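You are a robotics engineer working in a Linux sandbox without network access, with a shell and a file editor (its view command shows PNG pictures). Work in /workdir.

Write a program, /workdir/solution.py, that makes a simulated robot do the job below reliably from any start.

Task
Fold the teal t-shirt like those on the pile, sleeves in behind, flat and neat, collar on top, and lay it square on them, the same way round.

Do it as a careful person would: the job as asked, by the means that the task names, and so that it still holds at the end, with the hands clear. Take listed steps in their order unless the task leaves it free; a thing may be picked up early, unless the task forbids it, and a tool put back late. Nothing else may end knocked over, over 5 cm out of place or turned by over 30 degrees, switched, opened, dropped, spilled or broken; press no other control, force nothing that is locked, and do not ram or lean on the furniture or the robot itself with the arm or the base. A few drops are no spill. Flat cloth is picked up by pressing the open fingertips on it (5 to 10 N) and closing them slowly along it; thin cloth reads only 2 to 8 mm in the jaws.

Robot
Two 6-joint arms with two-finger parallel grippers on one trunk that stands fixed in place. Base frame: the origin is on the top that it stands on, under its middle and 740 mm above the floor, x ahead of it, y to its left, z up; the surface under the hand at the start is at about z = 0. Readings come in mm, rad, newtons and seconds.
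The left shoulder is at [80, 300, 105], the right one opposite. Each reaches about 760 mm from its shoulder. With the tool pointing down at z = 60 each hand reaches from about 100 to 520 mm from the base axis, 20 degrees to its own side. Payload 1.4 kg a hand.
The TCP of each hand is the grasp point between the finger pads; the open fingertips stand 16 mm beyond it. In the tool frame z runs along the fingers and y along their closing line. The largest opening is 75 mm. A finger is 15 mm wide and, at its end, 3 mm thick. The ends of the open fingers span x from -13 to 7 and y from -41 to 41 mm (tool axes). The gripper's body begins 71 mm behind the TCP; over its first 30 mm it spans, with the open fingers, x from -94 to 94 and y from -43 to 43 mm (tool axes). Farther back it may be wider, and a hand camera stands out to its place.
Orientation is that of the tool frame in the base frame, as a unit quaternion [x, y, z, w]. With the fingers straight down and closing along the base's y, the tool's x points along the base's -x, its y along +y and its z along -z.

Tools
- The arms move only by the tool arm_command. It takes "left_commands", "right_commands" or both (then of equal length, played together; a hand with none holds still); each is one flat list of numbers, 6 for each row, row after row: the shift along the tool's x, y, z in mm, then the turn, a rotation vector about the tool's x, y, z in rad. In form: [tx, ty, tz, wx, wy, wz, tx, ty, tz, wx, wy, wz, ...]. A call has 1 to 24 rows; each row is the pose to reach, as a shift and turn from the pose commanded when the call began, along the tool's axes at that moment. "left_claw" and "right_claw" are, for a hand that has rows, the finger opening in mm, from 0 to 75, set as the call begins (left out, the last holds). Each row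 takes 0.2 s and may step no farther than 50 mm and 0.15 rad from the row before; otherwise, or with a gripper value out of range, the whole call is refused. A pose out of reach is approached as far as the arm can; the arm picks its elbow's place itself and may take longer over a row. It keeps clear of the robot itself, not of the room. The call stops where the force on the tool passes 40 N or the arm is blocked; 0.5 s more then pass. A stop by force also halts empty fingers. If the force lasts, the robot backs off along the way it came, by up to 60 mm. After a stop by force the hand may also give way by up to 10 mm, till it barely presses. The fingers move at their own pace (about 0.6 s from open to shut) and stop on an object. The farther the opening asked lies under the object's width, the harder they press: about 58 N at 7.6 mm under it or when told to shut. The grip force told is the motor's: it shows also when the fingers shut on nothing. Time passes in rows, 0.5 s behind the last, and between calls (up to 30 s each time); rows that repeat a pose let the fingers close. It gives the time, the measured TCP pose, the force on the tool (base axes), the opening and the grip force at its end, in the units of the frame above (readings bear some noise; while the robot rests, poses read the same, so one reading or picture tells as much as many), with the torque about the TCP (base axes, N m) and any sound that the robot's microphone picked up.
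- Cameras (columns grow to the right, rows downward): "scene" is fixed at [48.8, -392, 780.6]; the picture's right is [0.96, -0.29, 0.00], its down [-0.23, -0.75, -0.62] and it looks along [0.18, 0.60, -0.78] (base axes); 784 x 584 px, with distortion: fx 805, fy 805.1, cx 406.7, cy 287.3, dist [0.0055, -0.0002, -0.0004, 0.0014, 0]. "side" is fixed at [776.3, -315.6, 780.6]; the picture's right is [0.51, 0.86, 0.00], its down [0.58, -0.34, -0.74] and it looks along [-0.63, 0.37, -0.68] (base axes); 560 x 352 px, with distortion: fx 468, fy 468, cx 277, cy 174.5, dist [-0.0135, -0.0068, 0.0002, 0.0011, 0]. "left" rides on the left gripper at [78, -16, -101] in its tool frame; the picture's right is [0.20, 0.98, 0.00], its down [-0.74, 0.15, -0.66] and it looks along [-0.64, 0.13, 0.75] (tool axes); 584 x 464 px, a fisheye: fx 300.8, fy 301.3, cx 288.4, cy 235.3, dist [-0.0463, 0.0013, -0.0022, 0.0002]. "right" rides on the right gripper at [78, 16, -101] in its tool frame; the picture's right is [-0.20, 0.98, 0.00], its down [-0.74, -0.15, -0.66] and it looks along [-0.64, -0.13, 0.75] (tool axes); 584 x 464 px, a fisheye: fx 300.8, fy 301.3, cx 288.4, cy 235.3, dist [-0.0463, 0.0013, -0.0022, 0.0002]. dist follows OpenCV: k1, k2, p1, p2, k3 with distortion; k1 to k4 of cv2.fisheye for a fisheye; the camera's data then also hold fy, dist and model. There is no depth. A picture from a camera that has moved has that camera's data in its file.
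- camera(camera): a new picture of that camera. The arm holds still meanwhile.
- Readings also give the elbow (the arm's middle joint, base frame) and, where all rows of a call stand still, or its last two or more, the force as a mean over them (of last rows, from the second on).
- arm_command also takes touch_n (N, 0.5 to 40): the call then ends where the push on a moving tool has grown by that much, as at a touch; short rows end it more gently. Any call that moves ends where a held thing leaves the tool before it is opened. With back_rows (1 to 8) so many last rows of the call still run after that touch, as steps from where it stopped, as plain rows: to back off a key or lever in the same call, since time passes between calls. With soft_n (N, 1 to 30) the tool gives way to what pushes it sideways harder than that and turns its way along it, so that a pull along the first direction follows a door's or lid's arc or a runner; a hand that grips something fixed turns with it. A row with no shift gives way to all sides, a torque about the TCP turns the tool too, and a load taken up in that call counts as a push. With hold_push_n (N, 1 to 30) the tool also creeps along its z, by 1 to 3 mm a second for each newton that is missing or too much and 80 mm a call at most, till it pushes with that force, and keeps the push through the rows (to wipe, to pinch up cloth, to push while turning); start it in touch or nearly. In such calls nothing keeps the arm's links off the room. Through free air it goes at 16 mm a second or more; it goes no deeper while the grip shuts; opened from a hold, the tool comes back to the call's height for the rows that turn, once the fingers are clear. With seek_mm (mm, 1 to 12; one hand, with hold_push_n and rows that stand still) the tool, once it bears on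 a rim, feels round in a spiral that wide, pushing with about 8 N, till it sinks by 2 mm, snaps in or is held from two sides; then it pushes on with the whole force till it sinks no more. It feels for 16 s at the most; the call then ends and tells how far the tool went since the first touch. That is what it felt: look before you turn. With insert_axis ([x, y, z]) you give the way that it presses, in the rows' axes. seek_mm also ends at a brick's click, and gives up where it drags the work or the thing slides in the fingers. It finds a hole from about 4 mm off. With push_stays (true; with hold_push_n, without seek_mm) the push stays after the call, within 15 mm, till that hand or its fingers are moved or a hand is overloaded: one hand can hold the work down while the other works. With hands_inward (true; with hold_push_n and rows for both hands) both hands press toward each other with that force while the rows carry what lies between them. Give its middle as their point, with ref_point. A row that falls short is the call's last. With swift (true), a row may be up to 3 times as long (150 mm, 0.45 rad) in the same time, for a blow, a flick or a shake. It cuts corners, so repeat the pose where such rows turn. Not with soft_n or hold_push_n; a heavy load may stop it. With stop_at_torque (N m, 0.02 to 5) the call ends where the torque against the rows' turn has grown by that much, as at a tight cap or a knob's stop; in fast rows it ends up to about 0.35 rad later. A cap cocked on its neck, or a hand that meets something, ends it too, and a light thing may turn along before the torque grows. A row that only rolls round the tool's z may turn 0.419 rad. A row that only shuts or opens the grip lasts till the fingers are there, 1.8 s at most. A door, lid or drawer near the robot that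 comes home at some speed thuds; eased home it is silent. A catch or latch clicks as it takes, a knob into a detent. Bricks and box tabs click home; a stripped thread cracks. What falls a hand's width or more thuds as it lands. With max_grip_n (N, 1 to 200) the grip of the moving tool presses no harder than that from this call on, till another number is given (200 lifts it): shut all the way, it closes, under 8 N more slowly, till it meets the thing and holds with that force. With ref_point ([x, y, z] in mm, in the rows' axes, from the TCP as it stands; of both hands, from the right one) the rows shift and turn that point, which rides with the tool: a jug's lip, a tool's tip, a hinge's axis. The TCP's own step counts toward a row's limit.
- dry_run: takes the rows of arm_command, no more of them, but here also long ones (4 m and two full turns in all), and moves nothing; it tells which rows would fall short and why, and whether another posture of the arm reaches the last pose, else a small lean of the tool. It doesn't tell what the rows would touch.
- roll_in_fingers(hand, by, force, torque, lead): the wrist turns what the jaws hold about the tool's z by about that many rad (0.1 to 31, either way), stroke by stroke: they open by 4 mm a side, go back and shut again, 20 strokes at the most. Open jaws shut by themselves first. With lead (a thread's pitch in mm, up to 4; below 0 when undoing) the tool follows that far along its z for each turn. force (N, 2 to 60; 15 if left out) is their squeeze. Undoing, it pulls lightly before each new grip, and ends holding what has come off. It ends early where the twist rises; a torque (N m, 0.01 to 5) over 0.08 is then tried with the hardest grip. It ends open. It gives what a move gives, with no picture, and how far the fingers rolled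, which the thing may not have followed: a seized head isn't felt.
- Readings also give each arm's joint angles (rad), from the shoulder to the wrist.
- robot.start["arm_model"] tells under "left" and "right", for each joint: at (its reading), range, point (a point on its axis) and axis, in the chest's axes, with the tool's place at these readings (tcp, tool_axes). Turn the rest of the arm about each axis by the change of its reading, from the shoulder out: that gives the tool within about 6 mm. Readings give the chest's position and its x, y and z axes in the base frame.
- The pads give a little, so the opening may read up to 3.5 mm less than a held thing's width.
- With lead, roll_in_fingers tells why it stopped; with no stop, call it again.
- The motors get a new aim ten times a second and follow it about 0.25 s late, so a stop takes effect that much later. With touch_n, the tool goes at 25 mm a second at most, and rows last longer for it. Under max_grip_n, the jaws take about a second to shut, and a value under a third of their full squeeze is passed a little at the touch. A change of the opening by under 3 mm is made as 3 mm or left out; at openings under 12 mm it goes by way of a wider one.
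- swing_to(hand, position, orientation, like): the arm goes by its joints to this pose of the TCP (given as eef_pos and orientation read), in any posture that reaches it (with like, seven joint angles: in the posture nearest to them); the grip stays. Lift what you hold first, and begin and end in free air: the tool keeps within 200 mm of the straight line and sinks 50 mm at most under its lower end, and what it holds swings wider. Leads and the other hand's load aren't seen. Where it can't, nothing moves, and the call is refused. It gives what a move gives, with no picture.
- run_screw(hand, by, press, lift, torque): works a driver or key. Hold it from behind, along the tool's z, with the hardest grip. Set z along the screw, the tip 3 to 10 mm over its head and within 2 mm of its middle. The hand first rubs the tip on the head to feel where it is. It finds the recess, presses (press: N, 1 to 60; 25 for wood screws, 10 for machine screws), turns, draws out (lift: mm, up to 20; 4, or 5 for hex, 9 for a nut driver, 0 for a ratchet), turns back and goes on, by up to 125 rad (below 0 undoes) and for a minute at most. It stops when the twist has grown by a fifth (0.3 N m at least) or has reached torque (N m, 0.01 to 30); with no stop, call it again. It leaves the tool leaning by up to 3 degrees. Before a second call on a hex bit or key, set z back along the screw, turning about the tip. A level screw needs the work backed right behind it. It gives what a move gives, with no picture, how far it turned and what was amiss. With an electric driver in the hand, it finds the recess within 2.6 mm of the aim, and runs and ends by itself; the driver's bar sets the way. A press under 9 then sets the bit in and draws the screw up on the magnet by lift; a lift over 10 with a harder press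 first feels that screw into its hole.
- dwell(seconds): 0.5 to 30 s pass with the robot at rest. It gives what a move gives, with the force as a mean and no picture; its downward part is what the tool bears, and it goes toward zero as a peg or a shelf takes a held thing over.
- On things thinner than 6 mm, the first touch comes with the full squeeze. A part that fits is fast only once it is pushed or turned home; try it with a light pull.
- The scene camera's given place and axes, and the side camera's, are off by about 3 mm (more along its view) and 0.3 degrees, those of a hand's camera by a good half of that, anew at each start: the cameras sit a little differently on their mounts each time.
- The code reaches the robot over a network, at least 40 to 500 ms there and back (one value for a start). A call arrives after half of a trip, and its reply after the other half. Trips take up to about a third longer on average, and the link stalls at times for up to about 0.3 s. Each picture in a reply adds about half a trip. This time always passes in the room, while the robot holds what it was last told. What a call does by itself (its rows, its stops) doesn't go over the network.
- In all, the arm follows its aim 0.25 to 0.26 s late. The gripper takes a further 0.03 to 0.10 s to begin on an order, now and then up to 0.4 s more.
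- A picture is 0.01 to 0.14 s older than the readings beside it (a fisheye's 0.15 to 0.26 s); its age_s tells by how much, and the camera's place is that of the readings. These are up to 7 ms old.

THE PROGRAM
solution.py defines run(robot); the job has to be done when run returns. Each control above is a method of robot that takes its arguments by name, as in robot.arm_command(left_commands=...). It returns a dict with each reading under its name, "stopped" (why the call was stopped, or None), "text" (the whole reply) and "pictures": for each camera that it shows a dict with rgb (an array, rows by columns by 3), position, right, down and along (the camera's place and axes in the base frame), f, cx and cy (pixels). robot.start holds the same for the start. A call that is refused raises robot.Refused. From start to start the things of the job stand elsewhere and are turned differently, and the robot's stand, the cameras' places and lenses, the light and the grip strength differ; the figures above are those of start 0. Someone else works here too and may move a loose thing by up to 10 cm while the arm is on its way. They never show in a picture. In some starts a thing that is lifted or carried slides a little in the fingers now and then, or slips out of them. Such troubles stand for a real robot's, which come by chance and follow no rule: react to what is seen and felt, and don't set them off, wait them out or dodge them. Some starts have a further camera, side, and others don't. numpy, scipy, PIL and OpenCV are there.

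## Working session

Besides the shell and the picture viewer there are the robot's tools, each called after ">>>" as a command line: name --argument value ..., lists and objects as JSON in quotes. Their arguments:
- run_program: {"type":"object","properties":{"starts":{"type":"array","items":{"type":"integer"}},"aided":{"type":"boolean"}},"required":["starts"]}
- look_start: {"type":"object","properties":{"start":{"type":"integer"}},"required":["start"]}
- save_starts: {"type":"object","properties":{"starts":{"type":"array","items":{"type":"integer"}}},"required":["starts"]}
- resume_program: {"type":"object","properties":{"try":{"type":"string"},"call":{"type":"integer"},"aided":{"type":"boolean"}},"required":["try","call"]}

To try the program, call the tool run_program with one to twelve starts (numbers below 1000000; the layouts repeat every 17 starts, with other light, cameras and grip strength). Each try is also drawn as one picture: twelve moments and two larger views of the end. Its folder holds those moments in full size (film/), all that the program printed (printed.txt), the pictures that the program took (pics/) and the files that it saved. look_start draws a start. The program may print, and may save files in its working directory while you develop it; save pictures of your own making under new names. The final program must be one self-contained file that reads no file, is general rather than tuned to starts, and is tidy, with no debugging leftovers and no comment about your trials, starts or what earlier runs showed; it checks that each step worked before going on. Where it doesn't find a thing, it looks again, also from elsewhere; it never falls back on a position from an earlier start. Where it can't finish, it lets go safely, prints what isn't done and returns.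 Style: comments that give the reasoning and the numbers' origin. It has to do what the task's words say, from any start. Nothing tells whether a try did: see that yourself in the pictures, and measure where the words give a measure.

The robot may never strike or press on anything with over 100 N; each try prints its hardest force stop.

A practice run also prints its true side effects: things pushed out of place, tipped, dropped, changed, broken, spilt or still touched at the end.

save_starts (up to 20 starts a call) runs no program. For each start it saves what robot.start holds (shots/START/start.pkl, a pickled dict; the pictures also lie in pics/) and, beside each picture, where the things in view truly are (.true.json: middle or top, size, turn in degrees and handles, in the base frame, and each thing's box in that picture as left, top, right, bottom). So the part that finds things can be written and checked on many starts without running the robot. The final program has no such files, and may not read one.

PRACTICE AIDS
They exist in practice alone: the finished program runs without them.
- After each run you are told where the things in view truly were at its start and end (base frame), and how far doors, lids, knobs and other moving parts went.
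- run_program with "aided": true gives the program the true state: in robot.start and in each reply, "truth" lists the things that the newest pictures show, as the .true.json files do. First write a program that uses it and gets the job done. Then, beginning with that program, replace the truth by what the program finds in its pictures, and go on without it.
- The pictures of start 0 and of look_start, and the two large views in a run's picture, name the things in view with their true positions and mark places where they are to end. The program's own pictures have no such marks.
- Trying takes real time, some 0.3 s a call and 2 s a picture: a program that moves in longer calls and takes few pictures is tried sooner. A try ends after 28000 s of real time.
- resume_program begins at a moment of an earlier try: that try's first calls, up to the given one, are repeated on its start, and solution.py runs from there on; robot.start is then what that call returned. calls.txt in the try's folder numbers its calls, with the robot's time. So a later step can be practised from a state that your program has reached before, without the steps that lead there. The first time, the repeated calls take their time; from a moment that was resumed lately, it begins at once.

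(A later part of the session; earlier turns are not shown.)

```bash
cd /workdir/dev; wc -l *.py; cat p1_base.py
```

```text
    54 base0.py
    53 cal.py
    38 cal2.py
    15 cam.py
    27 e1.py
   118 e10.py
   105 e11.py
   121 e12.py
   128 e13.py
   147 e14.py
   136 e15.py
   167 e16.py
   177 e17.py
    19 e2.py
    24 e3.py
    13 e4.py
   107 e5.py
    88 e6.py
    99 e7.py
    25 e8.py
   105 e9.py
     8 fit2.py
    21 fit3.py
    45 fitballs.py
    45 kin.py
    20 lay.py
    40 mock.py
    21 ms.py
     9 off.py
   350 p1_base.py
   214 p2_see.py
   116 p3_cloth.py
    28 p8_dev.py
     8 ps.py
     8 rmock.py
    21 sheet.py
    20 t1.py
    21 t10.py
     7 t11.py
    10 t12.py
    12 t13.py
    20 t14.py
    16 t2.py
     8 t3.py
    26 t4.py
    11 t5.py
    19 t6.py
    18 t7.py
    18 t8.py
    15 t9.py
    22 tpl.py
  2963 total
import cv2
import numpy as np
from scipy.spatial import cKDTree
from scipy.spatial.transform import Rotation

HANDS = ("left", "right")
UP = np.array([0.0, 0.0, 1.0])
TIP = 16.0          # the fingertips stand this far beyond the TCP (robot's data)
rad = np.radians


class GiveUp(Exception):
    """A step failed and can't be put right."""


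# ---------------------------------------------------------------- geometry
# A pose is (point between the fingertips, tool axes as columns), in mm in the base frame.
# Most functions also take arrays of vectors or poses.

def rot(w):
    w = np.asarray(w, float)
    return Rotation.from_rotvec(w.reshape(-1, 3)).as_matrix().reshape(w.shape + (3,))


def rotvec(R):
    return Rotation.from_matrix(R.reshape(-1, 3, 3)).as_rotvec().reshape(R.shape[:-1])


def length(v):
    return np.linalg.norm(v, axis=-1)


def unit(v):
    return np.asarray(v, float) / length(v)[..., None]


def heading(yaw):
    return np.stack([np.cos(yaw), np.sin(yaw), np.zeros_like(yaw, float)], -1)


def bearing(v):
    return np.arctan2(v[..., 1], v[..., 0])


def wrap(a):
    return (a + np.pi) % (2 * np.pi) - np.pi


def tool(yaw, pitch=0.0, roll=0.0):
    """Fingers down with the hand's camera looking along yaw and the jaws closing across it;
    pitch swings the tips forward, roll swings them to the left."""
    return rot([0, 0, yaw]) @ rot([roll, 0, 0]) @ rot([0, -pitch, 0]) @ np.diag([-1.0, 1.0, -1.0])


def between(a, b, t):
    return a[0] + (b[0] - a[0]) * t, a[1] @ rot(t * rotvec(a[1].T @ b[1]))


def raised(pose, z):
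    return pose[0] + z * UP, pose[1]


class Frame:
    """A place and heading on the table: u runs towards the collar, v to the left of it."""

    def __init__(self, origin, yaw):
        self.origin = np.array([origin[0], origin[1], 0.0])
        self.yaw = float(wrap(yaw))
        self.u, self.v = heading(self.yaw), heading(self.yaw + np.pi / 2)

    def at(self, u, v, z=0.0):
        return self.origin + u * self.u + v * self.v + z * UP

    def local(self, points):
        d = np.asarray(points, float)[..., :2] - self.origin[:2]
        return np.stack([d @ self.u[:2], d @ self.v[:2]], -1)

    def moved(self, u=0.0, v=0.0, turn=0.0, about=0.0):
        """This frame turned about its point (about, 0), then shifted along its present axes."""
        return Frame(self.at(about + u, v) - about * heading(self.yaw + turn), self.yaw + turn)

    def __repr__(self):
        return "(%.0f, %.0f, %.1f deg)" % (*self.origin[:2], np.degrees(self.yaw))


# ---------------------------------------------------------------- arms

class Arm:
    """One arm's kinematics, and how its true pose differs from the one that it reads."""

    # The error's parameters: six joint offsets (rad), the sag of joints 2 to 4 (rad per N m)
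    # and a shift (mm). Means and spreads are those of a calibration against a known outline.
    ERROR_MEAN = np.array([0, -.02, .02, 0, 0, 0, .0023, -.003, .008, 0, 0, 0])
    ERROR_SPREAD = np.array([.012, .02, .03, .05, .04, .05, .001, .003, .004, 10, 6, 5])
    STIFFNESS = np.array([80, 80, 80, 30, 10, 10]) * 1e3    # N mm per rad, from pressing on the top
    # The arm as balls: link (upper arm, forearm, two of the wrist, hand), place along and across
    # it, radius. Fitted to where dry_run says that the arms would meet, to about 15 mm.
    BALLS = np.array([[0, 77, -7, 46], [0, 174, 4, 36], [0, 257, 18, 52], [1, 50, 40, 52], [1, 128, 36, 29],
                      [1, 186, 36, 29], [1, 267, -4, 43], [2, 68, 82, 28], [3, -17, -16, 26], [3, 37, -4, 26],
                      [4, -3, -15, 12], [4, -3, -63, 20], [4, -65, -125, 26], [4, 15, -130, 18], [4, 85, -130, 18]])

    def __init__(self, name, start):
        model = start["arm_model"][name]
        self.name, self.side = name, 1 if name == "left" else -1
        self.used = [i for i, a in enumerate(model["axis"]) if length(a) > 0.5]
        chest = np.array(start["chest position"])
        self.q0 = np.array(model["at"])[self.used]
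        self.limits = np.array(model["range"])[self.used]
        self.points = np.array(model["point"])[self.used] + chest
        self.axes = unit(np.array(model["axis"])[self.used])
        self.R0 = Rotation.from_matrix(np.array(model["tool_axes"]).T).as_matrix()
        self.tip0 = np.array(model["tcp"]) + chest + TIP * self.R0[:, 2]
        self.base = self.points[0] * [1, 1, 0]
        # the axes of the last two joints meet in the wrist point, which stays in the arm's plane
        wrist = self.points[5] + self.axes[5] * ((self.points[4] - self.points[5]) @ self.axes[5])
        self.wrist = self.R0.T @ (wrist - self.tip0)
        self.links = length(np.diff([*self.points[1:4], wrist], axis=0))
        self.shoulder = complex(np.hypot(*(self.points[1] - self.base)[:2]), self.points[1][2])
        self.zero = 0.0
        self.zero = self.q0 - self.solve((self.tip0, self.R0))
        self.error = self.ERROR_MEAN.copy()
        self.park = self.base + [230, self.side * 20, 150], tool(self.side * 0.09)     # out of the way
        self.read(start)
        self.aim = self.reading         # the commanded pose, as the motors count

    def read(self, reply):
        R = Rotation.from_quat(reply[self.name + "_orientation"]).as_matrix()
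        self.reading = (np.array(reply[self.name + "_eef_pos"]) + TIP * R[:, 2], R)
        self.q = np.array(reply[self.name + "_joint angles"])[self.used]
        self.gap = reply[self.name + "_finger_gap"]
        self.force = np.array(reply[self.name + "_force"])

    def forward(self, q):
        """Tip, tool axes, and each joint's point and axis at these angles."""
        R, t = np.tile(np.eye(3), q.shape[:-1] + (1, 1)), 0.0
        points, axes = [], []
        for i in range(6):
            points.append(R @ self.points[i] + t)
            axes.append(R @ self.axes[i])
            R = R @ rot(self.axes[i] * (q[..., i, None] - self.q0[i]))
            t = points[i] - R @ self.points[i]
        return R @ self.tip0 + t, R @ self.R0, np.stack(points, -2), np.stack(axes, -2)

    def solve(self, pose):
        """Joint angles for a pose, with the elbow up. Places in the arm's plane are complex
        numbers, reach + i height."""
        tip, R = pose
        wrist = tip + R @ self.wrist
        azimuth = bearing(wrist - self.base)
        out, normal = heading(azimuth), heading(azimuth + np.pi / 2)
        z = R[..., 2]
        hand = np.exp(1j * np.arctan2(z[..., 2], (z * out).sum(-1)))
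        upper, fore, last = self.links
        joint = ((wrist - self.base) * out).sum(-1) + 1j * wrist[..., 2] - last * hand
        d = joint - self.shoulder
        bend = np.arccos(np.clip((abs(d) ** 2 - upper ** 2 - fore ** 2) / (2 * upper * fore), -1, 1))
        rise = np.angle(d) + np.angle(upper + fore * np.exp(1j * bend))
        hinge = out * -hand.imag[..., None] + UP * hand.real[..., None]      # the fifth joint's axis
        q = np.stack([-azimuth, -rise, bend, rise - bend - np.angle(hand),
                      np.arcsin(np.clip((z * normal).sum(-1), -1, 1)),
                      np.arctan2(-(hinge * R[..., 1]).sum(-1), -(hinge * R[..., 0]).sum(-1))], -1)
        q[..., [0, 4, 5]] *= self.side      # the right arm is the left one's mirror image
        return q + self.zero

    def error_map(self, q):
        """The linear map from the error's parameters to the hand's (shift at the origin, turn)."""
        tip, _, points, axes = self.forward(q)
        p, a = np.moveaxis(points, -2, 0), np.moveaxis(axes, -2, 0)
        # rough masses (kg) of upper arm, forearm, wrist and gripper, for the joints' loads
        links = [((p[1] + p[2]) / 2, 1.4, 1), ((p[2] + p[3]) / 2, 1.0, 2), (p[4], 0.5, 3), ((p[5] + tip) / 2, 0.8, 5)]
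        load = np.stack([sum(m * (np.cross(c - p[j], -9.8e-3 * UP) * a[j]).sum(-1) for c, m, on in links if on >= j)
                         for j in (1, 2, 3)], -1)
        screws = np.concatenate([np.cross(points, axes), axes], -1).swapaxes(-1, -2)
        shift = np.broadcast_to(np.eye(6)[:, :3], screws.shape[:-1] + (3,))
        return np.concatenate([screws, screws[..., 1:4] * load[..., None, :], shift], -1)

    def corrected(self, pose, q, sign=1):
        """A read pose made true (sign 1), or a true one as the motors would read it (-1)."""
        e = sign * self.error_map(q) @ self.error
        return pose[0] + e[..., :3] + np.cross(e[..., 3:], pose[0]), rot(e[..., 3:]) @ pose[1]

    @property
    def pose(self):
        return self.corrected(self.reading, self.q)

    def for_motors(self, pose):
        return self.corrected(pose, self.solve(pose), -1)

    def reaches(self, pose):
        """Whether the true pose can be taken with every joint 5 degrees from its end, and the
        elbow bent by 35 degrees: nearer to straight, the arm follows its aim badly."""
        q = self.solve((pose[0] - self.error[9:], pose[1])) - self.error[:6]
        margin = rad(np.array([5, 5, 5, 5, 5, 5]))
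        inside = (q > self.limits[:, 0] + margin) & (q < self.limits[:, 1] - margin)
        return inside.all(-1) & (q[..., 2] - self.zero[2] > rad(35))

    def leaned(self, points, plain):
        """The tool axes for a way, each leaning away from the arm's foot as little as its reach
        needs; the leans; and whether all is in reach. Plain may hold several sets of axes."""
        leans = rad(np.arange(0, 61, 6))
        hinge = unit(np.cross(points - self.base, UP))
        tried = rot(hinge[:, None] * leans[:, None]) @ plain[..., None, :, :]
        good = self.reaches((points[:, None], tried))
        need = leans[good.argmax(-1)]
        way = np.r_[0, np.cumsum(length(np.diff(points, axis=0)))]
        lean = (need[..., None, :] - abs(way - way[:, None]) * rad(0.25)).max(-1)     # a degree in 4 mm at most
        return rot(hinge * lean[..., None]) @ plain, lean, good.any(-1).all(-1)

    def eased(self, pose):
        return pose[0], self.leaned(pose[0][None], pose[1][None])[0][0]

    def balls(self, aim):
        """The middles of the arm's balls at an aim: as the motors count, and as they truly lie."""
        q = self.solve(aim)
        tip, R, points, axes = self.forward(q)
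        joints = [points[..., 1, :], points[..., 2, :], points[..., 3, :], tip + R @ self.wrist]
        links = [(a, unit(b - a), np.cross(unit(b - a), axes[..., 1, :])) for a, b in zip(joints, joints[1:])]
        links += [(joints[3], R[..., 2], links[2][2]), (tip, R[..., 0], R[..., 2])]
        read = np.stack([links[k][0] + x * links[k][1] + y * links[k][2] for k, x, y, _ in self.BALLS], -2)
        e = (self.error_map(q) @ self.error)[..., None, :]
        off = e[..., :3] + np.cross(e[..., 3:], read)
        return np.stack([read, read + off * np.minimum(self.BALLS[:, :1] + 1, 3) / 3], -3)

    def free(self, balls):
        """The least gap from balls to the mast, which leans back by 0.3 above its foot, and from
        the hand's to the arm's own foot and upper arm."""
        x, y, z = np.moveaxis(balls, -1, 0)
        mast = np.hypot(x + 0.3 * np.maximum(z - 80, 0), y) - self.BALLS[:, 3] - 40
        own = [length(balls[..., -5:, :] - p) - self.BALLS[-5:, 3] - 65
               for p in (self.base + 45 * UP, self.points[1], balls[..., :1, :], balls[..., 1:2, :])]
        return np.concatenate([mast, *own], -1).min((-1, -2))

    def pressing(self, pose, newtons):
        """The aim that makes the soft joints press straight down while the hand is at that pose."""
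        tip, R = self.for_motors(pose)
        _, _, points, axes = self.forward(self.solve((tip, R)))
        J = np.cross(axes, tip - points)
        dq = J @ (-newtons * UP) / self.STIFFNESS
        return tip + dq @ J, rot(dq @ axes) @ R


def apart(a, b):
    """The least gap between both arms' balls."""
    radii = Arm.BALLS[:, 3]
    return (length(a[..., :, None, :] - b[..., None, :, :]) - radii[:, None] - radii).min((-1, -2, -3))


class Robot:
    """Moves the hands through true poses; keeps track of what the arms were told."""

    def __init__(self, robot):
        self.robot = robot
        self.arms = {h: Arm(h, robot.start) for h in HANDS}
        self.fixed = [c for c in robot.start["pictures"] if c not in HANDS]
        self.reply = robot.start

    def commands(self, aims):
        call = {}
        for h, rows in aims.items():
            tip, R = self.arms[h].aim
            call[h + "_commands"] = [float(x) for p, Q in rows
                                     for x in (*(R.T @ (p - TIP * Q[:, 2] - tip + TIP * R[:, 2])), *rotvec(R.T @ Q))]
        return call

    def play(self, aims, claws=None, **options):
        """Run rows of aims (as the motors count). True if all were run to their end."""
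        for first in range(0, len(next(iter(aims.values()))), 24):
            part = {h: rows[first:first + 24] for h, rows in aims.items()}
            jaws = {h + "_claw": float(claws[h]) for h in part if claws and h in claws and first == 0}
            self.reply = self.robot.arm_command(**self.commands(part), **jaws, **options)
            whole = not self.reply["stopped"] and "out of reach" not in self.reply["text"]
            for h, arm in self.arms.items():
                arm.read(self.reply)
                if h in part:
                    arm.aim = part[h][-1] if whole else arm.reading
            if not whole:
                note("cut short:", self.reply["stopped"], [l for l in self.reply["text"].split("\n") if "reach" in l])
                return False
        return True

    def rows(self, ways, step):
        """Straight rows through each hand's true waypoints, the hands keeping in step."""
        aims = {h: [self.arms[h].aim] + [self.arms[h].for_motors(pose) for pose in way] for h, way in ways.items()}
        rows = {h: [] for h in ways}
        for k in range(len(next(iter(ways.values())))):
            legs = {h: aims[h][k:k + 2] for h in ways}
            n = max(int(np.ceil(max(length(b[0] - a[0]) / step, length(rotvec(a[1].T @ b[1])) / 0.14, 1e-3)))
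                    for a, b in legs.values())
            for h, (a, b) in legs.items():
                rows[h] += [between(a, b, (i + 1) / n) for i in range(n)]
        return rows

    def move(self, ways, step=40.0, claws=None, rest=0, **options):
        rows = self.rows(ways, step)
        return self.play({h: r + r[-1:] * rest for h, r in rows.items()}, claws, **options)

    def hold(self, hands, rows=1, claws=None, **options):
        return self.play({h: [self.arms[h].aim] * rows for h in hands}, claws, **options)

    def sweep(self, legs):
        """Rows that take each hand by its joints from one aim to another: in reach throughout."""
        ends = {h: [self.arms[h].solve(aim) for aim in leg] for h, leg in legs.items()}
        ways = {h: self.arms[h].forward(np.linspace(*ends[h], 41))[:2] for h in legs}
        n = int(max(max(length(np.diff(tips - TIP * R[..., 2], axis=0)).max() / 47,
                        length(rotvec(R[1:] @ R[:-1].swapaxes(1, 2))).max() / 0.14)
                    for tips, R in ways.values()) * 40) + 1
        return {h: list(zip(*self.arms[h].forward(np.linspace(*ends[h], n + 1)[1:-1])[:2])) + [legs[h][1]]
                if n > 1 else [legs[h][1]] for h in legs}

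    def room(self, rows):
        """The least gap that rows leave between the arms, to the mast, and over cloth and pile."""
        balls = []
        for h, arm in self.arms.items():
            tips, turns = zip(*rows.get(h, [arm.aim]))
            balls.append(arm.balls((np.array(tips), np.array(turns))))
        low = min(min(p[2] for p, _ in way) - min(way[0][0][2], way[-1][0][2], 90) + 15 for way in rows.values())
        return min(apart(*balls).min(), low, *(arm.free(b).min() for arm, b in zip(self.arms.values(), balls)))

    def travel(self, goals, claws=None):
        """Take empty hands to true poses, straight or with one or both first drawing back."""
        now = {h: self.arms[h].aim for h in goals}
        aims = {h: self.arms[h].for_motors(pose) for h, pose in goals.items()}
        back = {h: self.arms[h].for_motors(self.arms[h].park) for h in goals}
        high = {h: self.arms[h].eased(raised(between(now[h], aims[h], 0.5), 70)) for h in goals}
        vias = [[], [high], *([{**now, h: back[h]}, {**aims, h: back[h]}] for h in goals), [back]]
        if not all(self.arms[h].reaches(high[h]) for h in goals):
            del vias[1]
        best = (-np.inf, None)
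        for via in vias:
            stops = [now, *via, aims]
            legs = [self.sweep({h: (a[h], b[h]) for h in goals}) for a, b in zip(stops, stops[1:])]
            rows = {h: [row for leg in legs for row in leg[h]] for h in goals}
            gap = self.room(rows)
            if gap > best[0]:
                best = (gap, rows)
            if gap > min(15, self.room({h: [aims[h]] for h in goals}) - 2, self.room({h: [now[h]] for h in goals}) - 2):
                break
        whole = self.play(best[1], claws)
        self.settle(goals)
        return whole

    def settle(self, hands):
        """In free air a lasting gap between aim and reading is sag or lost count: take it over."""
        for h in hands:
            arm = self.arms[h]
            arm.aim = between(arm.aim, arm.reading, 0.5)

    def look(self, camera):
        picture = self.robot.camera(camera=camera)["pictures"][camera]
        return View(picture, self.arms.get(camera))
```

```bash
cd /workdir/dev; cat p2_see.py; cat p3_cloth.py; cat p8_dev.py; cat mk.sh
```

```text
# ---------------------------------------------------------------- seeing

class View:
    """A picture, sorted into teal cloth, yellow cloth and bare top, with its camera."""

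    def __init__(self, picture, arm=None):
        self.picture, self.arm = picture, arm
        self.place = np.array(picture["position"], float)
        self.axes = np.array([picture[k] for k in ("right", "down", "along")], float)
        self.error_map = arm.error_map(arm.q) if arm else None
        self.own = np.zeros(6)      # this picture's own shift and turn, beyond its arm's error
        r, g, b = cv2.split(cv2.GaussianBlur(picture["rgb"].astype(np.float32), (0, 0), 0.8))
        total = r + g + b + 30      # the 30 keeps the grain of dark parts from counting as colour
        # Shares of the brightness hold under shadows and exposure. Green less red: teal 0.1 to
        # 0.3, the top -0.08 to -0.2, the robot near 0. Green less blue: yellow over 0.2.
        self.green, self.warm, self.bright = (g - r) / total, (g - b) / total, total
        self.teal = (self.green > 0.06) & (self.warm > -0.05) & (total > 95)
        self.yellow = (self.warm + self.green > 0.125) & (self.green < 0.02) & (total > 150)
        self.bare = (self.green < -0.055) & (self.warm + self.green < 0.07) & (total > 110)

    def camera(self):
        """The camera's true place and axes."""
        e = self.own.copy()
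        if self.arm:
            a = self.error_map @ self.arm.error
            e += np.r_[a[:3] + np.cross(a[3:], self.place), a[3:]]
        return self.place + e[:3], self.axes @ rot(e[3:]).T

    def lens(self, x, y, z):
        """Directions in the camera's axes to pixels."""
        p = self.picture
        k = p.get("dist", np.zeros(5))
        if p.get("model") == "fisheye":
            r = np.hypot(x, y)
            t = np.arctan2(r, z)
            s = t * (1 + t**2 * (k[0] + t**2 * (k[1] + t**2 * (k[2] + t**2 * k[3])))) / np.maximum(r, 1e-9)
            a, b, seen = x * s, y * s, t < 1.04      # the lens's circle ends at about 61 degrees
        else:
            x, y = x / np.maximum(z, 1e-3), y / np.maximum(z, 1e-3)
            r = np.minimum(x * x + y * y, 2.0)
            s = 1 + r * (k[0] + r * (k[1] + r * k[4]))
            a = x * s + 2 * k[2] * x * y + k[3] * (r + 2 * x * x)
            b = y * s + 2 * k[3] * x * y + k[2] * (r + 2 * y * y)
            seen = r < 2.0
        return np.where(seen, p["f"] * a + p["cx"], -9), np.where(seen, p.get("fy", p["f"]) * b + p["cy"], -9)

    def rays(self, pixels):
        """Pixels to unit directions in the camera's axes."""
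        p = self.picture
        K = np.array([[p["f"], 0, p["cx"]], [0, p.get("fy", p["f"]), p["cy"]], [0, 0, 1.0]])
        if len(pixels) == 0:
            return np.zeros((0, 3))
        undo = cv2.fisheye.undistortPoints if p.get("model") == "fisheye" else cv2.undistortPoints
        flat = undo(np.asarray(pixels, float)[:, None], K, np.asarray(p.get("dist", np.zeros(5)), float))[:, 0]
        d = np.c_[flat, np.ones(len(flat))]
        return d / np.linalg.norm(d, axis=1)[:, None]

    def sample(self, image, points):
        """The image's values where these points of the room appear; 0 outside the picture."""
        place, axes = self.camera()
        x, y = self.lens(*np.moveaxis((points - place) @ axes.T, -1, 0))
        return cv2.remap(image.astype(np.float32), x.astype(np.float32), y.astype(np.float32), cv2.INTER_LINEAR)

    def ground(self, rays, z):
        """Where rays meet the level z."""
        place, axes = self.camera()
        d = rays @ axes
        return place + d * ((z - place[2]) / np.minimum(d[:, 2], -1e-3))[:, None]

    def rim(self, inside, core, outside):
        """Rays to the pixels where a colour ends against another (not where the robot hides it)."""
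        def near(mask, size):
            return cv2.dilate(mask.astype(np.uint8), np.ones((size, size), np.uint8)) > 0
        core = cv2.morphologyEx(core.astype(np.uint8), cv2.MORPH_OPEN, np.ones((3, 3), np.uint8))
        rows, columns = np.nonzero(inside & near(~inside, 3) & near(core, 5) & near(outside, 7))
        rays = self.rays(np.c_[columns, rows])
        return rays[(rays @ self.camera()[1])[:, 2] < -0.35]     # flatter rays are too unsure

    def teal_rim(self):
        return self.rim(self.green > 0.02, self.teal, self.bare)


def grid(frame, u, v, z, cell):
    """Points of a level patch: rows go along u, columns along v."""
    a, b = np.meshgrid(np.arange(*u, cell), np.arange(*v, cell), indexing="ij")
    return frame.origin + a[..., None] * frame.u + b[..., None] * frame.v + z * UP


def vote(views, points, colour):
    """For each point +1 where the views show that colour, -1 for another, 0 where none sees it.
    A view counts the more, the more steeply it looks down on the point."""
    total, weight = 0.0, 1e-3
    for view in views:
        d = points - view.camera()[0]
        steep = (d[..., 2] ** 2 / (d ** 2).sum(-1)) ** 2
        known = view.sample(view.teal | view.yellow | view.bare, points) * steep
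        total = total + 2 * view.sample(getattr(view, colour), points) * steep - known
        weight = weight + known
    return total / weight


class Outline:
    """A closed outline, symmetric about u, given by its left half from bottom to top."""

    def __init__(self, half):
        self.corners = np.array([(u, -v) for u, v in half[::-1] if v] + list(half), float)
        points, normals = [], []
        for a, b in zip(self.corners, np.roll(self.corners, -1, 0)):
            n, t = int(np.linalg.norm(b - a)), unit(b - a)
            points += list(a + (b - a) * np.arange(n)[:, None] / n)
            normals += [(-t[1], t[0])] * n
        self.points, self.normals, self.tree = np.array(points), np.array(normals), cKDTree(points)

    def offsets(self, local):
        """How far outside the outline points lie, its normals there, and their plain distance."""
        distance, i = self.tree.query(local)
        return ((local - self.points[i]) * self.normals[i]).sum(1), self.normals[i], distance

    def find(self, views, colour, z):
        """The rough frame in which the outline best covers that colour, in any direction."""
        cell, u, v = 8.0, (-300, 1000), (-1000, 800)
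        seen = vote(views, grid(Frame((0, 0), 0), u, v, z, cell), colour).astype(np.float32)
        middle = self.corners.mean(0)
        half = int(np.linalg.norm(self.corners - middle, axis=1).max() / cell) + 2
        best = (-np.inf, None)
        for yaw in rad(np.arange(0, 360, 5)):
            turned = (self.corners - middle) @ rot([0, 0, yaw])[:2, :2].T / cell + half
            shape = np.zeros((2 * half + 1,) * 2, np.float32)
            cv2.fillPoly(shape, [np.round(turned[:, ::-1] * 16).astype(np.int32)], 1.0, shift=4)
            _, score, _, (j, i) = cv2.minMaxLoc(cv2.matchTemplate(seen, shape, cv2.TM_CCORR))
            if score > best[0]:
                centre = Frame((u[0] + (i + half) * cell, v[0] + (j + half) * cell), yaw)
                best = (score, Frame(centre.at(*-middle), yaw), score / shape.sum())
        return best[1], best[2]


# The spread shirt (mm), measured in a fixed camera's picture, from the middle of its hem: hem
# corner, armpit, sleeve end, shoulder seam, collar and the back of the neck.
SHIRT = Outline([(0, 166), (261, 167), (246, 203), (336, 260), (397, 162), (436, 64), (448, 54),
                 (439, 44), (434, 24), (433, 0)])
CLOTH_Z = 4.0       # the height of the spread shirt's rim


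def calibrate(views, arms, frame):
    """Fit the shirt's frame, both arms' errors and each picture's own small error together, so
    that the rims in all pictures fall on the outline. Gives the frame and each view's share of
    rim points within 5 mm of it."""
    rims = [v.teal_rim() for v in views]
    rims = [r[::len(r) // 250 + 1] for r in rims]
    first = {h: 3 + 12 * i for i, h in enumerate(HANDS)}
    size = 27 + 6 * len(views)
    # a fixed camera is good to 3 mm and 0.3 degrees (robot's data); a hand's adds its joints' play
    own = [[1.5] * 3 + [.007] * 3 if v.arm else [3.0] * 3 + [.005] * 3 for v in views]
    spread = np.r_[1e3, 1e3, 10, Arm.ERROR_SPREAD, Arm.ERROR_SPREAD, np.ravel(own)]
    for tolerance in (30, 30, 20, 15, 10, 7, 5, 4, 3, 3, 3, 3):
        off = np.r_[0, 0, 0, np.ravel([arms[h].error - Arm.ERROR_MEAN for h in HANDS]),
                    np.ravel([v.own for v in views])]
        H, g, shares = np.diag(spread ** -2.0), -off / spread ** 2, []
        for k, (view, rays) in enumerate(zip(views, rims)):
            if len(rays) < 20:
                shares.append(None)
                continue
            points = view.ground(rays, CLOTH_Z)
            miss, n, distance = SHIRT.offsets(frame.local(points))
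            n = n[:, :1] * frame.u + n[:, 1:] * frame.v
            d = points - view.camera()[0]
            pull = n - np.outer((n * d).sum(1) / d[:, 2], UP)   # the miss's change as the ray shifts
            J = np.zeros((len(miss), size))
            J[:, :2], J[:, 2] = -n[:, :2], -np.cross(points - frame.origin, n)[:, 2]
            J[:, 27 + 6 * k:33 + 6 * k] = np.c_[pull, np.cross(d, pull)]
            if view.arm:
                at = first[view.arm.name]
                J[:, at:at + 12] = np.c_[pull, np.cross(points, pull)] @ view.error_map
            # neighbouring rim points err alike: each is given 5 mm, more where the ray lies flat
            weight = 1 / (25 * (pull ** 2).sum(1)) / (1 + (distance / tolerance) ** 2) ** 2
            H, g = H + J.T @ (J * weight[:, None]), g - J.T @ (weight * miss)
            shares.append(float(np.mean(distance < 5)))
        step = np.linalg.solve(H, g)
        frame = Frame(frame.origin[:2] + step[:2], frame.yaw + step[2])
        for h in HANDS:
            arms[h].error = arms[h].error + step[first[h]:first[h] + 12]
        for k, view in enumerate(views):
            view.own = view.own + step[27 + 6 * k:33 + 6 * k]
    return frame, shares


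def look_pose(arm, azimuth, reach, z, spin=0.0, pitch=0.0):
    """A pose by its bearing from the arm's foot (degrees, towards the other arm) and distance."""
    yaw = -arm.side * rad(azimuth)
    return arm.base + reach * heading(yaw) + z * UP, tool(yaw - arm.side * rad(spin), rad(pitch))


def vantage(arm, points, lowest=130):
    """The pose from which a hand's camera looks most steeply down on all these points. The camera
    sits at (78, -16 on the left hand, -117) from the fingertips; it sees from 1 degree before the
    tool's axis up to the shut fingers, and 45 degrees to each side."""
    toward = bearing(points.mean(0) - arm.base)
    reach, aside, z, lean, spin = (a.ravel() for a in np.meshgrid(
        np.arange(150, 560, 30), rad(np.arange(-24, 25, 8)), lowest + np.arange(0, 100, 30),
        rad(np.arange(0, 37, 9)), rad(np.arange(-90, 91, 30))))
    out = heading(toward + aside)
    tips = arm.base + reach[:, None] * out + z[:, None] * UP
    R = rot(lean[:, None] * np.cross(out, UP)) @ rot((toward + aside + spin)[:, None] * UP) @ tool(0.0)
    eye = np.array([78, -16 * arm.side, -117])
    rays = points - (tips + R @ eye)[:, None]
    x, y, ahead = np.moveaxis(rays @ R, -1, 0)
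    beside, behind = eye[1] - eye[0] * y / np.minimum(x, -1), eye[2] - eye[0] * ahead / np.minimum(x, -1)
    seen = (x < -0.02 * ahead) & (abs(y) < ahead) & ((behind > 15) | (abs(beside) > 20 - 0.8 * behind) & (behind > -50))
    score = (seen * (1 - unit(rays)[..., 2])).mean(1) - 0.02 * abs(spin)
    order = np.argsort(-score * arm.reaches((tips, R)))[:200]
    best = order[np.argmax(arm.free(arm.balls((tips[order], R[order]))) > 20)]
    return tips[best], R[best]


# ---------------------------------------------------------------- planning

def dense(corners, step=25.0):
    """Points along a polygonal way; its first three coordinates measure the step."""
    corners = np.array(corners, float)
    legs = [np.linspace(a, b, int(length((b - a)[:3]) / step) + 2)[1:] for a, b in zip(corners, corners[1:])]
    return np.vstack([corners[:1], *legs])


def hover(pose):
    """The pose from which a hand comes down to this one: 55 mm back, partly along its fingers."""
    return pose[0] - 35 * pose[1][..., 2] + 20 * UP, pose[1]


class Way:
    """One hand's poses from a pinch to its letting go, and how awkward they are."""

    def __init__(self, arm, points, axes, balls, cost):
        self.arm, self.poses, self.balls, self.cost = arm, list(zip(points, axes)), balls, cost


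def ways(arm, points, line, turns, roll=0.0):
    """The ways in which a hand can pinch at the first point, with the jaws closing across the
    line, and then follow the points while it makes these turns. Roll is a turn of the tool about
    that line; without it both fingertips are level."""
    options = [(line + flip + rad(skew), rad(pitch), 2 * abs(skew) + pitch ** 2 / (50 if pitch > 0 else 20))
               for flip in (0, np.pi) for skew in (0, -10, 10, -20, 20) for pitch in (-20, -10, 0, 10, 20, 28, 36, 44)]
    grips = rot(roll * heading(line)) @ np.array([tool(yaw, pitch) for yaw, pitch, _ in options])
    costs = np.array([o[2] for o in options])
    fit = arm.reaches((points[0], grips)) & arm.reaches(hover((points[0], grips)))
    if not fit.any():
        return []
    axes, lean, whole = arm.leaned(points, rot(turns) @ grips[fit][:, None])
    axes[:, 0] = grips[fit]
    aims = arm.for_motors((points[::2], axes[:, ::2]))
    balls = arm.balls(aims)
    twist = abs(arm.solve(aims)[..., 5]).max(-1)
    costs = costs[fit] + np.degrees(lean[:, 0] + lean[:, -1] / 2 + lean.max(-1) / 4 + twist / 20)
    good = whole & (arm.free(balls).min(-1) > 10)
    return sorted((Way(arm, points, *way) for way in zip(axes[good], balls[good], costs[good])), key=lambda w: w.cost)


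def pairs(arms, tracks, line, turns, rolls=(0, 0), gap=20):
    """Ways for both hands along two tracks that keep the arms apart, the least awkward first."""
    both = []
    for hands in (HANDS, HANDS[::-1]):
        first = ways(arms[hands[0]], tracks[0], line, turns, rolls[0])
        second = ways(arms[hands[1]], tracks[1], line, turns, rolls[1]) if first else []
        both += [(a, b) for a in first for b in second]
    for a, b in sorted(both, key=lambda pair: pair[0].cost + pair[1].cost):
        if apart(a.balls[0], b.balls[0]) > gap and apart(a.balls, b.balls).min() > gap:
            yield a, b


def fold_tracks(ends, out, profile, spread=0.0, shift=0 * UP, turn=0.0, scale=1.0):
    """The fingertips' tracks and the tools' turns for a fold. The profile's rows give, for the
    middle between the pinches: its way towards the flap's side (out), its height, the tools'
    tilt in degrees, and its share of the shift and turn to the fold's new place."""
    middle, half = (ends[0] + ends[1]) / 2 * [1, 1, 0], (ends[1] - ends[0]) / 2
    far = length(shift) + abs(turn) * 200 + 1e-3
    way = dense([(s, share * far, z, tilt, min(k // 2, 1)) for k, (s, z, tilt, share) in enumerate(profile)], 28)
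    s, share, z, tilt, taut = way.T[..., None]
    spin = rot(share / far * turn * UP)
    less = (1 - scale) * (np.minimum(s, 0) * out + np.maximum(z - 28, 0) * UP)
    near = s * out + z * UP - less + half - np.sqrt((2 * length(half) + 2 * spread * taut) ** 2 - length(less)[:, None] ** 2) * unit(half) + spread * taut * unit(half)
    tracks = [middle + share / far * shift + (spin @ p[..., None])[..., 0] for p in (near, s * out + z * UP + half + spread * taut * unit(half))]
    turns = rotvec(spin @ rot(rad(tilt) * np.cross(UP, out)))
    back = rot(turns[-1]) @ UP
    tracks = [np.vstack([t, t[-1] + 15 * back, t[-1] + 40 * back + 15 * UP]) for t in tracks]
    return tracks, bearing(half), np.vstack([turns, turns[-1], turns[-1]])


def carries(arm, pick, goal, floor, z=5.0, L=215, end=20, skews=(0, -8, 8, -16, 16, -24, 24, -32, 32), flat=40, low=20, peel=0, slope=0, high=285):
    """pick: frame at the pinch; goal: frame at the near edge's goal."""
    top = floor + L + 8
    pick, goal = pick.moved(), goal.moved()
    keys = np.array([pick.at(0, 0, z), pick.at(0, 0, z + 25), pick.at(peel, 0, L - 15), pick.at(peel, 0, high), goal.at(L + 12, 0, max(high, top + 10)),
                     goal.at(L + 8, 0, top - 20), goal.at(end + 20, 0, floor + low + 14), goal.at(end, 0, floor + low)])
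    flip, pitch, skew = (a.ravel() for a in np.meshgrid([-90, 90], np.arange(-44, 45, 8.8), skews))
    roll, tilt = (a.ravel() for a in np.meshgrid(np.arange(-20, 61, 10), [0, -5, 5, -10, 10, -20, 20, -30, 30]))
    grips = np.array([tool(rad(a), rad(b)) for a, b in zip(flip, pitch)])
    leans = rot(-rad(roll)[:, None] * [0, 1, 0]) @ rot(rad(tilt)[:, None] * [1, 0, 0])
    first = rot((pick.yaw + rad(skew))[:, None] * UP)
    axes = [first @ rot([0, -rad(slope), 0]) @ grips] * 2
    cost = np.where(arm.reaches((keys[0], axes[0])) & arm.reaches(hover((keys[0], axes[0]))), 1.5 * abs(skew) + pitch ** 2 / 50, np.inf)
    last = rot(goal.yaw * UP)
    upright = tilt ** 2 / 4 + roll ** 2 / 400
    for k, turn, price in ((2, first[:, None], upright), (3, first[:, None], upright), (4, last, upright),
                           (5, last, upright), (7, last, tilt ** 2 / 4 + (roll - flat) ** 2 / 100)):
        tried = turn @ leans @ grips[:, None]
        good = arm.reaches((keys[k], tried)) & np.isfinite(cost)[:, None]
        if k == 7 and good.any():
            good[good] = arm.free(arm.balls((keys[k], tried[good]))) > 12
        price = np.where(good, price, np.inf)
        cost = cost + price.min(1)
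        axes += [tried[np.arange(len(tried)), price.argmin(1)]] * (2 if k == 7 else 1)
    W = dense(np.c_[keys, np.arange(len(keys))], 30)
    for i in np.argsort(cost)[:min(25, np.isfinite(cost).sum())]:
        k = np.minimum(W[:, 3].astype(int), len(keys) - 2)
        A = np.array([a[i] for a in axes])
        plain = A[k] @ rot((W[:, 3] - k)[:, None] * rotvec(A[k].swapaxes(1, 2) @ A[k + 1]))
        R, lean, whole = arm.leaned(W[:, :3], plain)
        points = np.vstack([W[:, :3], keys[-1] - 20 * R[-1, :, 2], keys[-1] - 45 * R[-1, :, 2] + 20 * UP])
        R = np.concatenate([R, R[-1:], R[-1:]])
        points = points + 3 * R[:, :, 0]
        q = arm.solve((points, R))
        if whole and arm.reaches((points, R)).all() and abs(np.diff(q, axis=0)).max() < 0.6 and arm.free(arm.balls((points, R))).min() > 5:
            way = Way(arm, points, R, None, cost[i])
            way.marks = [int(np.argmax(W[:, 3] >= j - 1e-6)) + 1 for j in range(8)]
            way.frames = pick, goal
            way.info = dict(flip=int(flip[i]), pitch=round(pitch[i]), skew=int(skew[i]), lean=round(np.degrees(lean.max())),
                            rt=[(round(np.degrees(np.arctan2(M[0, 2], M[2, 2]))), round(np.degrees(np.arcsin(-M[1, 2])))) for M in
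                                [(first[i] if j < 4 else last).T @ A[j] @ grips[i].T for j in (2, 3, 4, 5, 7)]])
            yield way


import os, pickle, time
LOG=[]
def note(*a):
    print(*[np.round(x,1) if isinstance(x,(np.ndarray,float)) else x for x in a], flush=True)
def variant():
    return int(os.getcwd().split('start')[-1].split('_')[0])
def truth(bot):
    T=bot.robot.start.get('truth') if 'truth' not in bot.reply else bot.reply['truth']
    return {t['name']:t for t in T} if T else {}
def true_frame(t):
    oc=np.array(t['own_corners']); hem=(oc[0]+oc[1])/2; u=np.array(t['neck'])-hem
    return Frame(hem,np.arctan2(u[1],u[0]))
def show(bot,tag):
    for h,a in bot.arms.items():
        note(' ',tag,h[0],'t',bot.reply['clock'],'tip',a.pose[0],'lag',a.reading[0]-a.aim[0],np.degrees(rotvec(a.reading[1]@a.aim[1].T)),'F',a.force,'gap',a.gap,bot.reply[h+'_grip_force'])
def topdown(views,frame,u=(-80,520),v=(-320,320),z=4,cell=1.):
    P=grid(frame,u,v,z,cell); tot=0; w=1e-9
    for vw in views:
        d=P-vw.camera()[0]; s=(d[...,2]**2/(d**2).sum(-1))**4/(d**2).sum(-1)*1e5*vw.picture['f']**2/9e4
        ok=(vw.bright>150)&((abs(vw.green)>.04)|(vw.warm>.12)|((vw.bright>560)&bool(vw.arm)))
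        k=(vw.sample(ok,P)*s)**2
        tot=tot+vw.sample(vw.picture['rgb'],P)*k[...,None]; w=w+k
    im=(tot/w[...,None]).astype('u1')[::-1,::-1,::-1].copy()
    for a in np.arange(np.ceil(u[0]/50)*50,u[1],50):
        for b in np.arange(np.ceil(v[0]/50)*50,v[1],50): cv2.drawMarker(im,(int((v[1]-b)/cell)-1,int((u[1]-a)/cell)-1),(255,255,255) if a and b else (0,0,255),0,5)
    return im
cd /workdir; cat dev/p[1-8]_*.py dev/$1.py > solution.py; python3 -m py_compile solution.py && echo built; date
```

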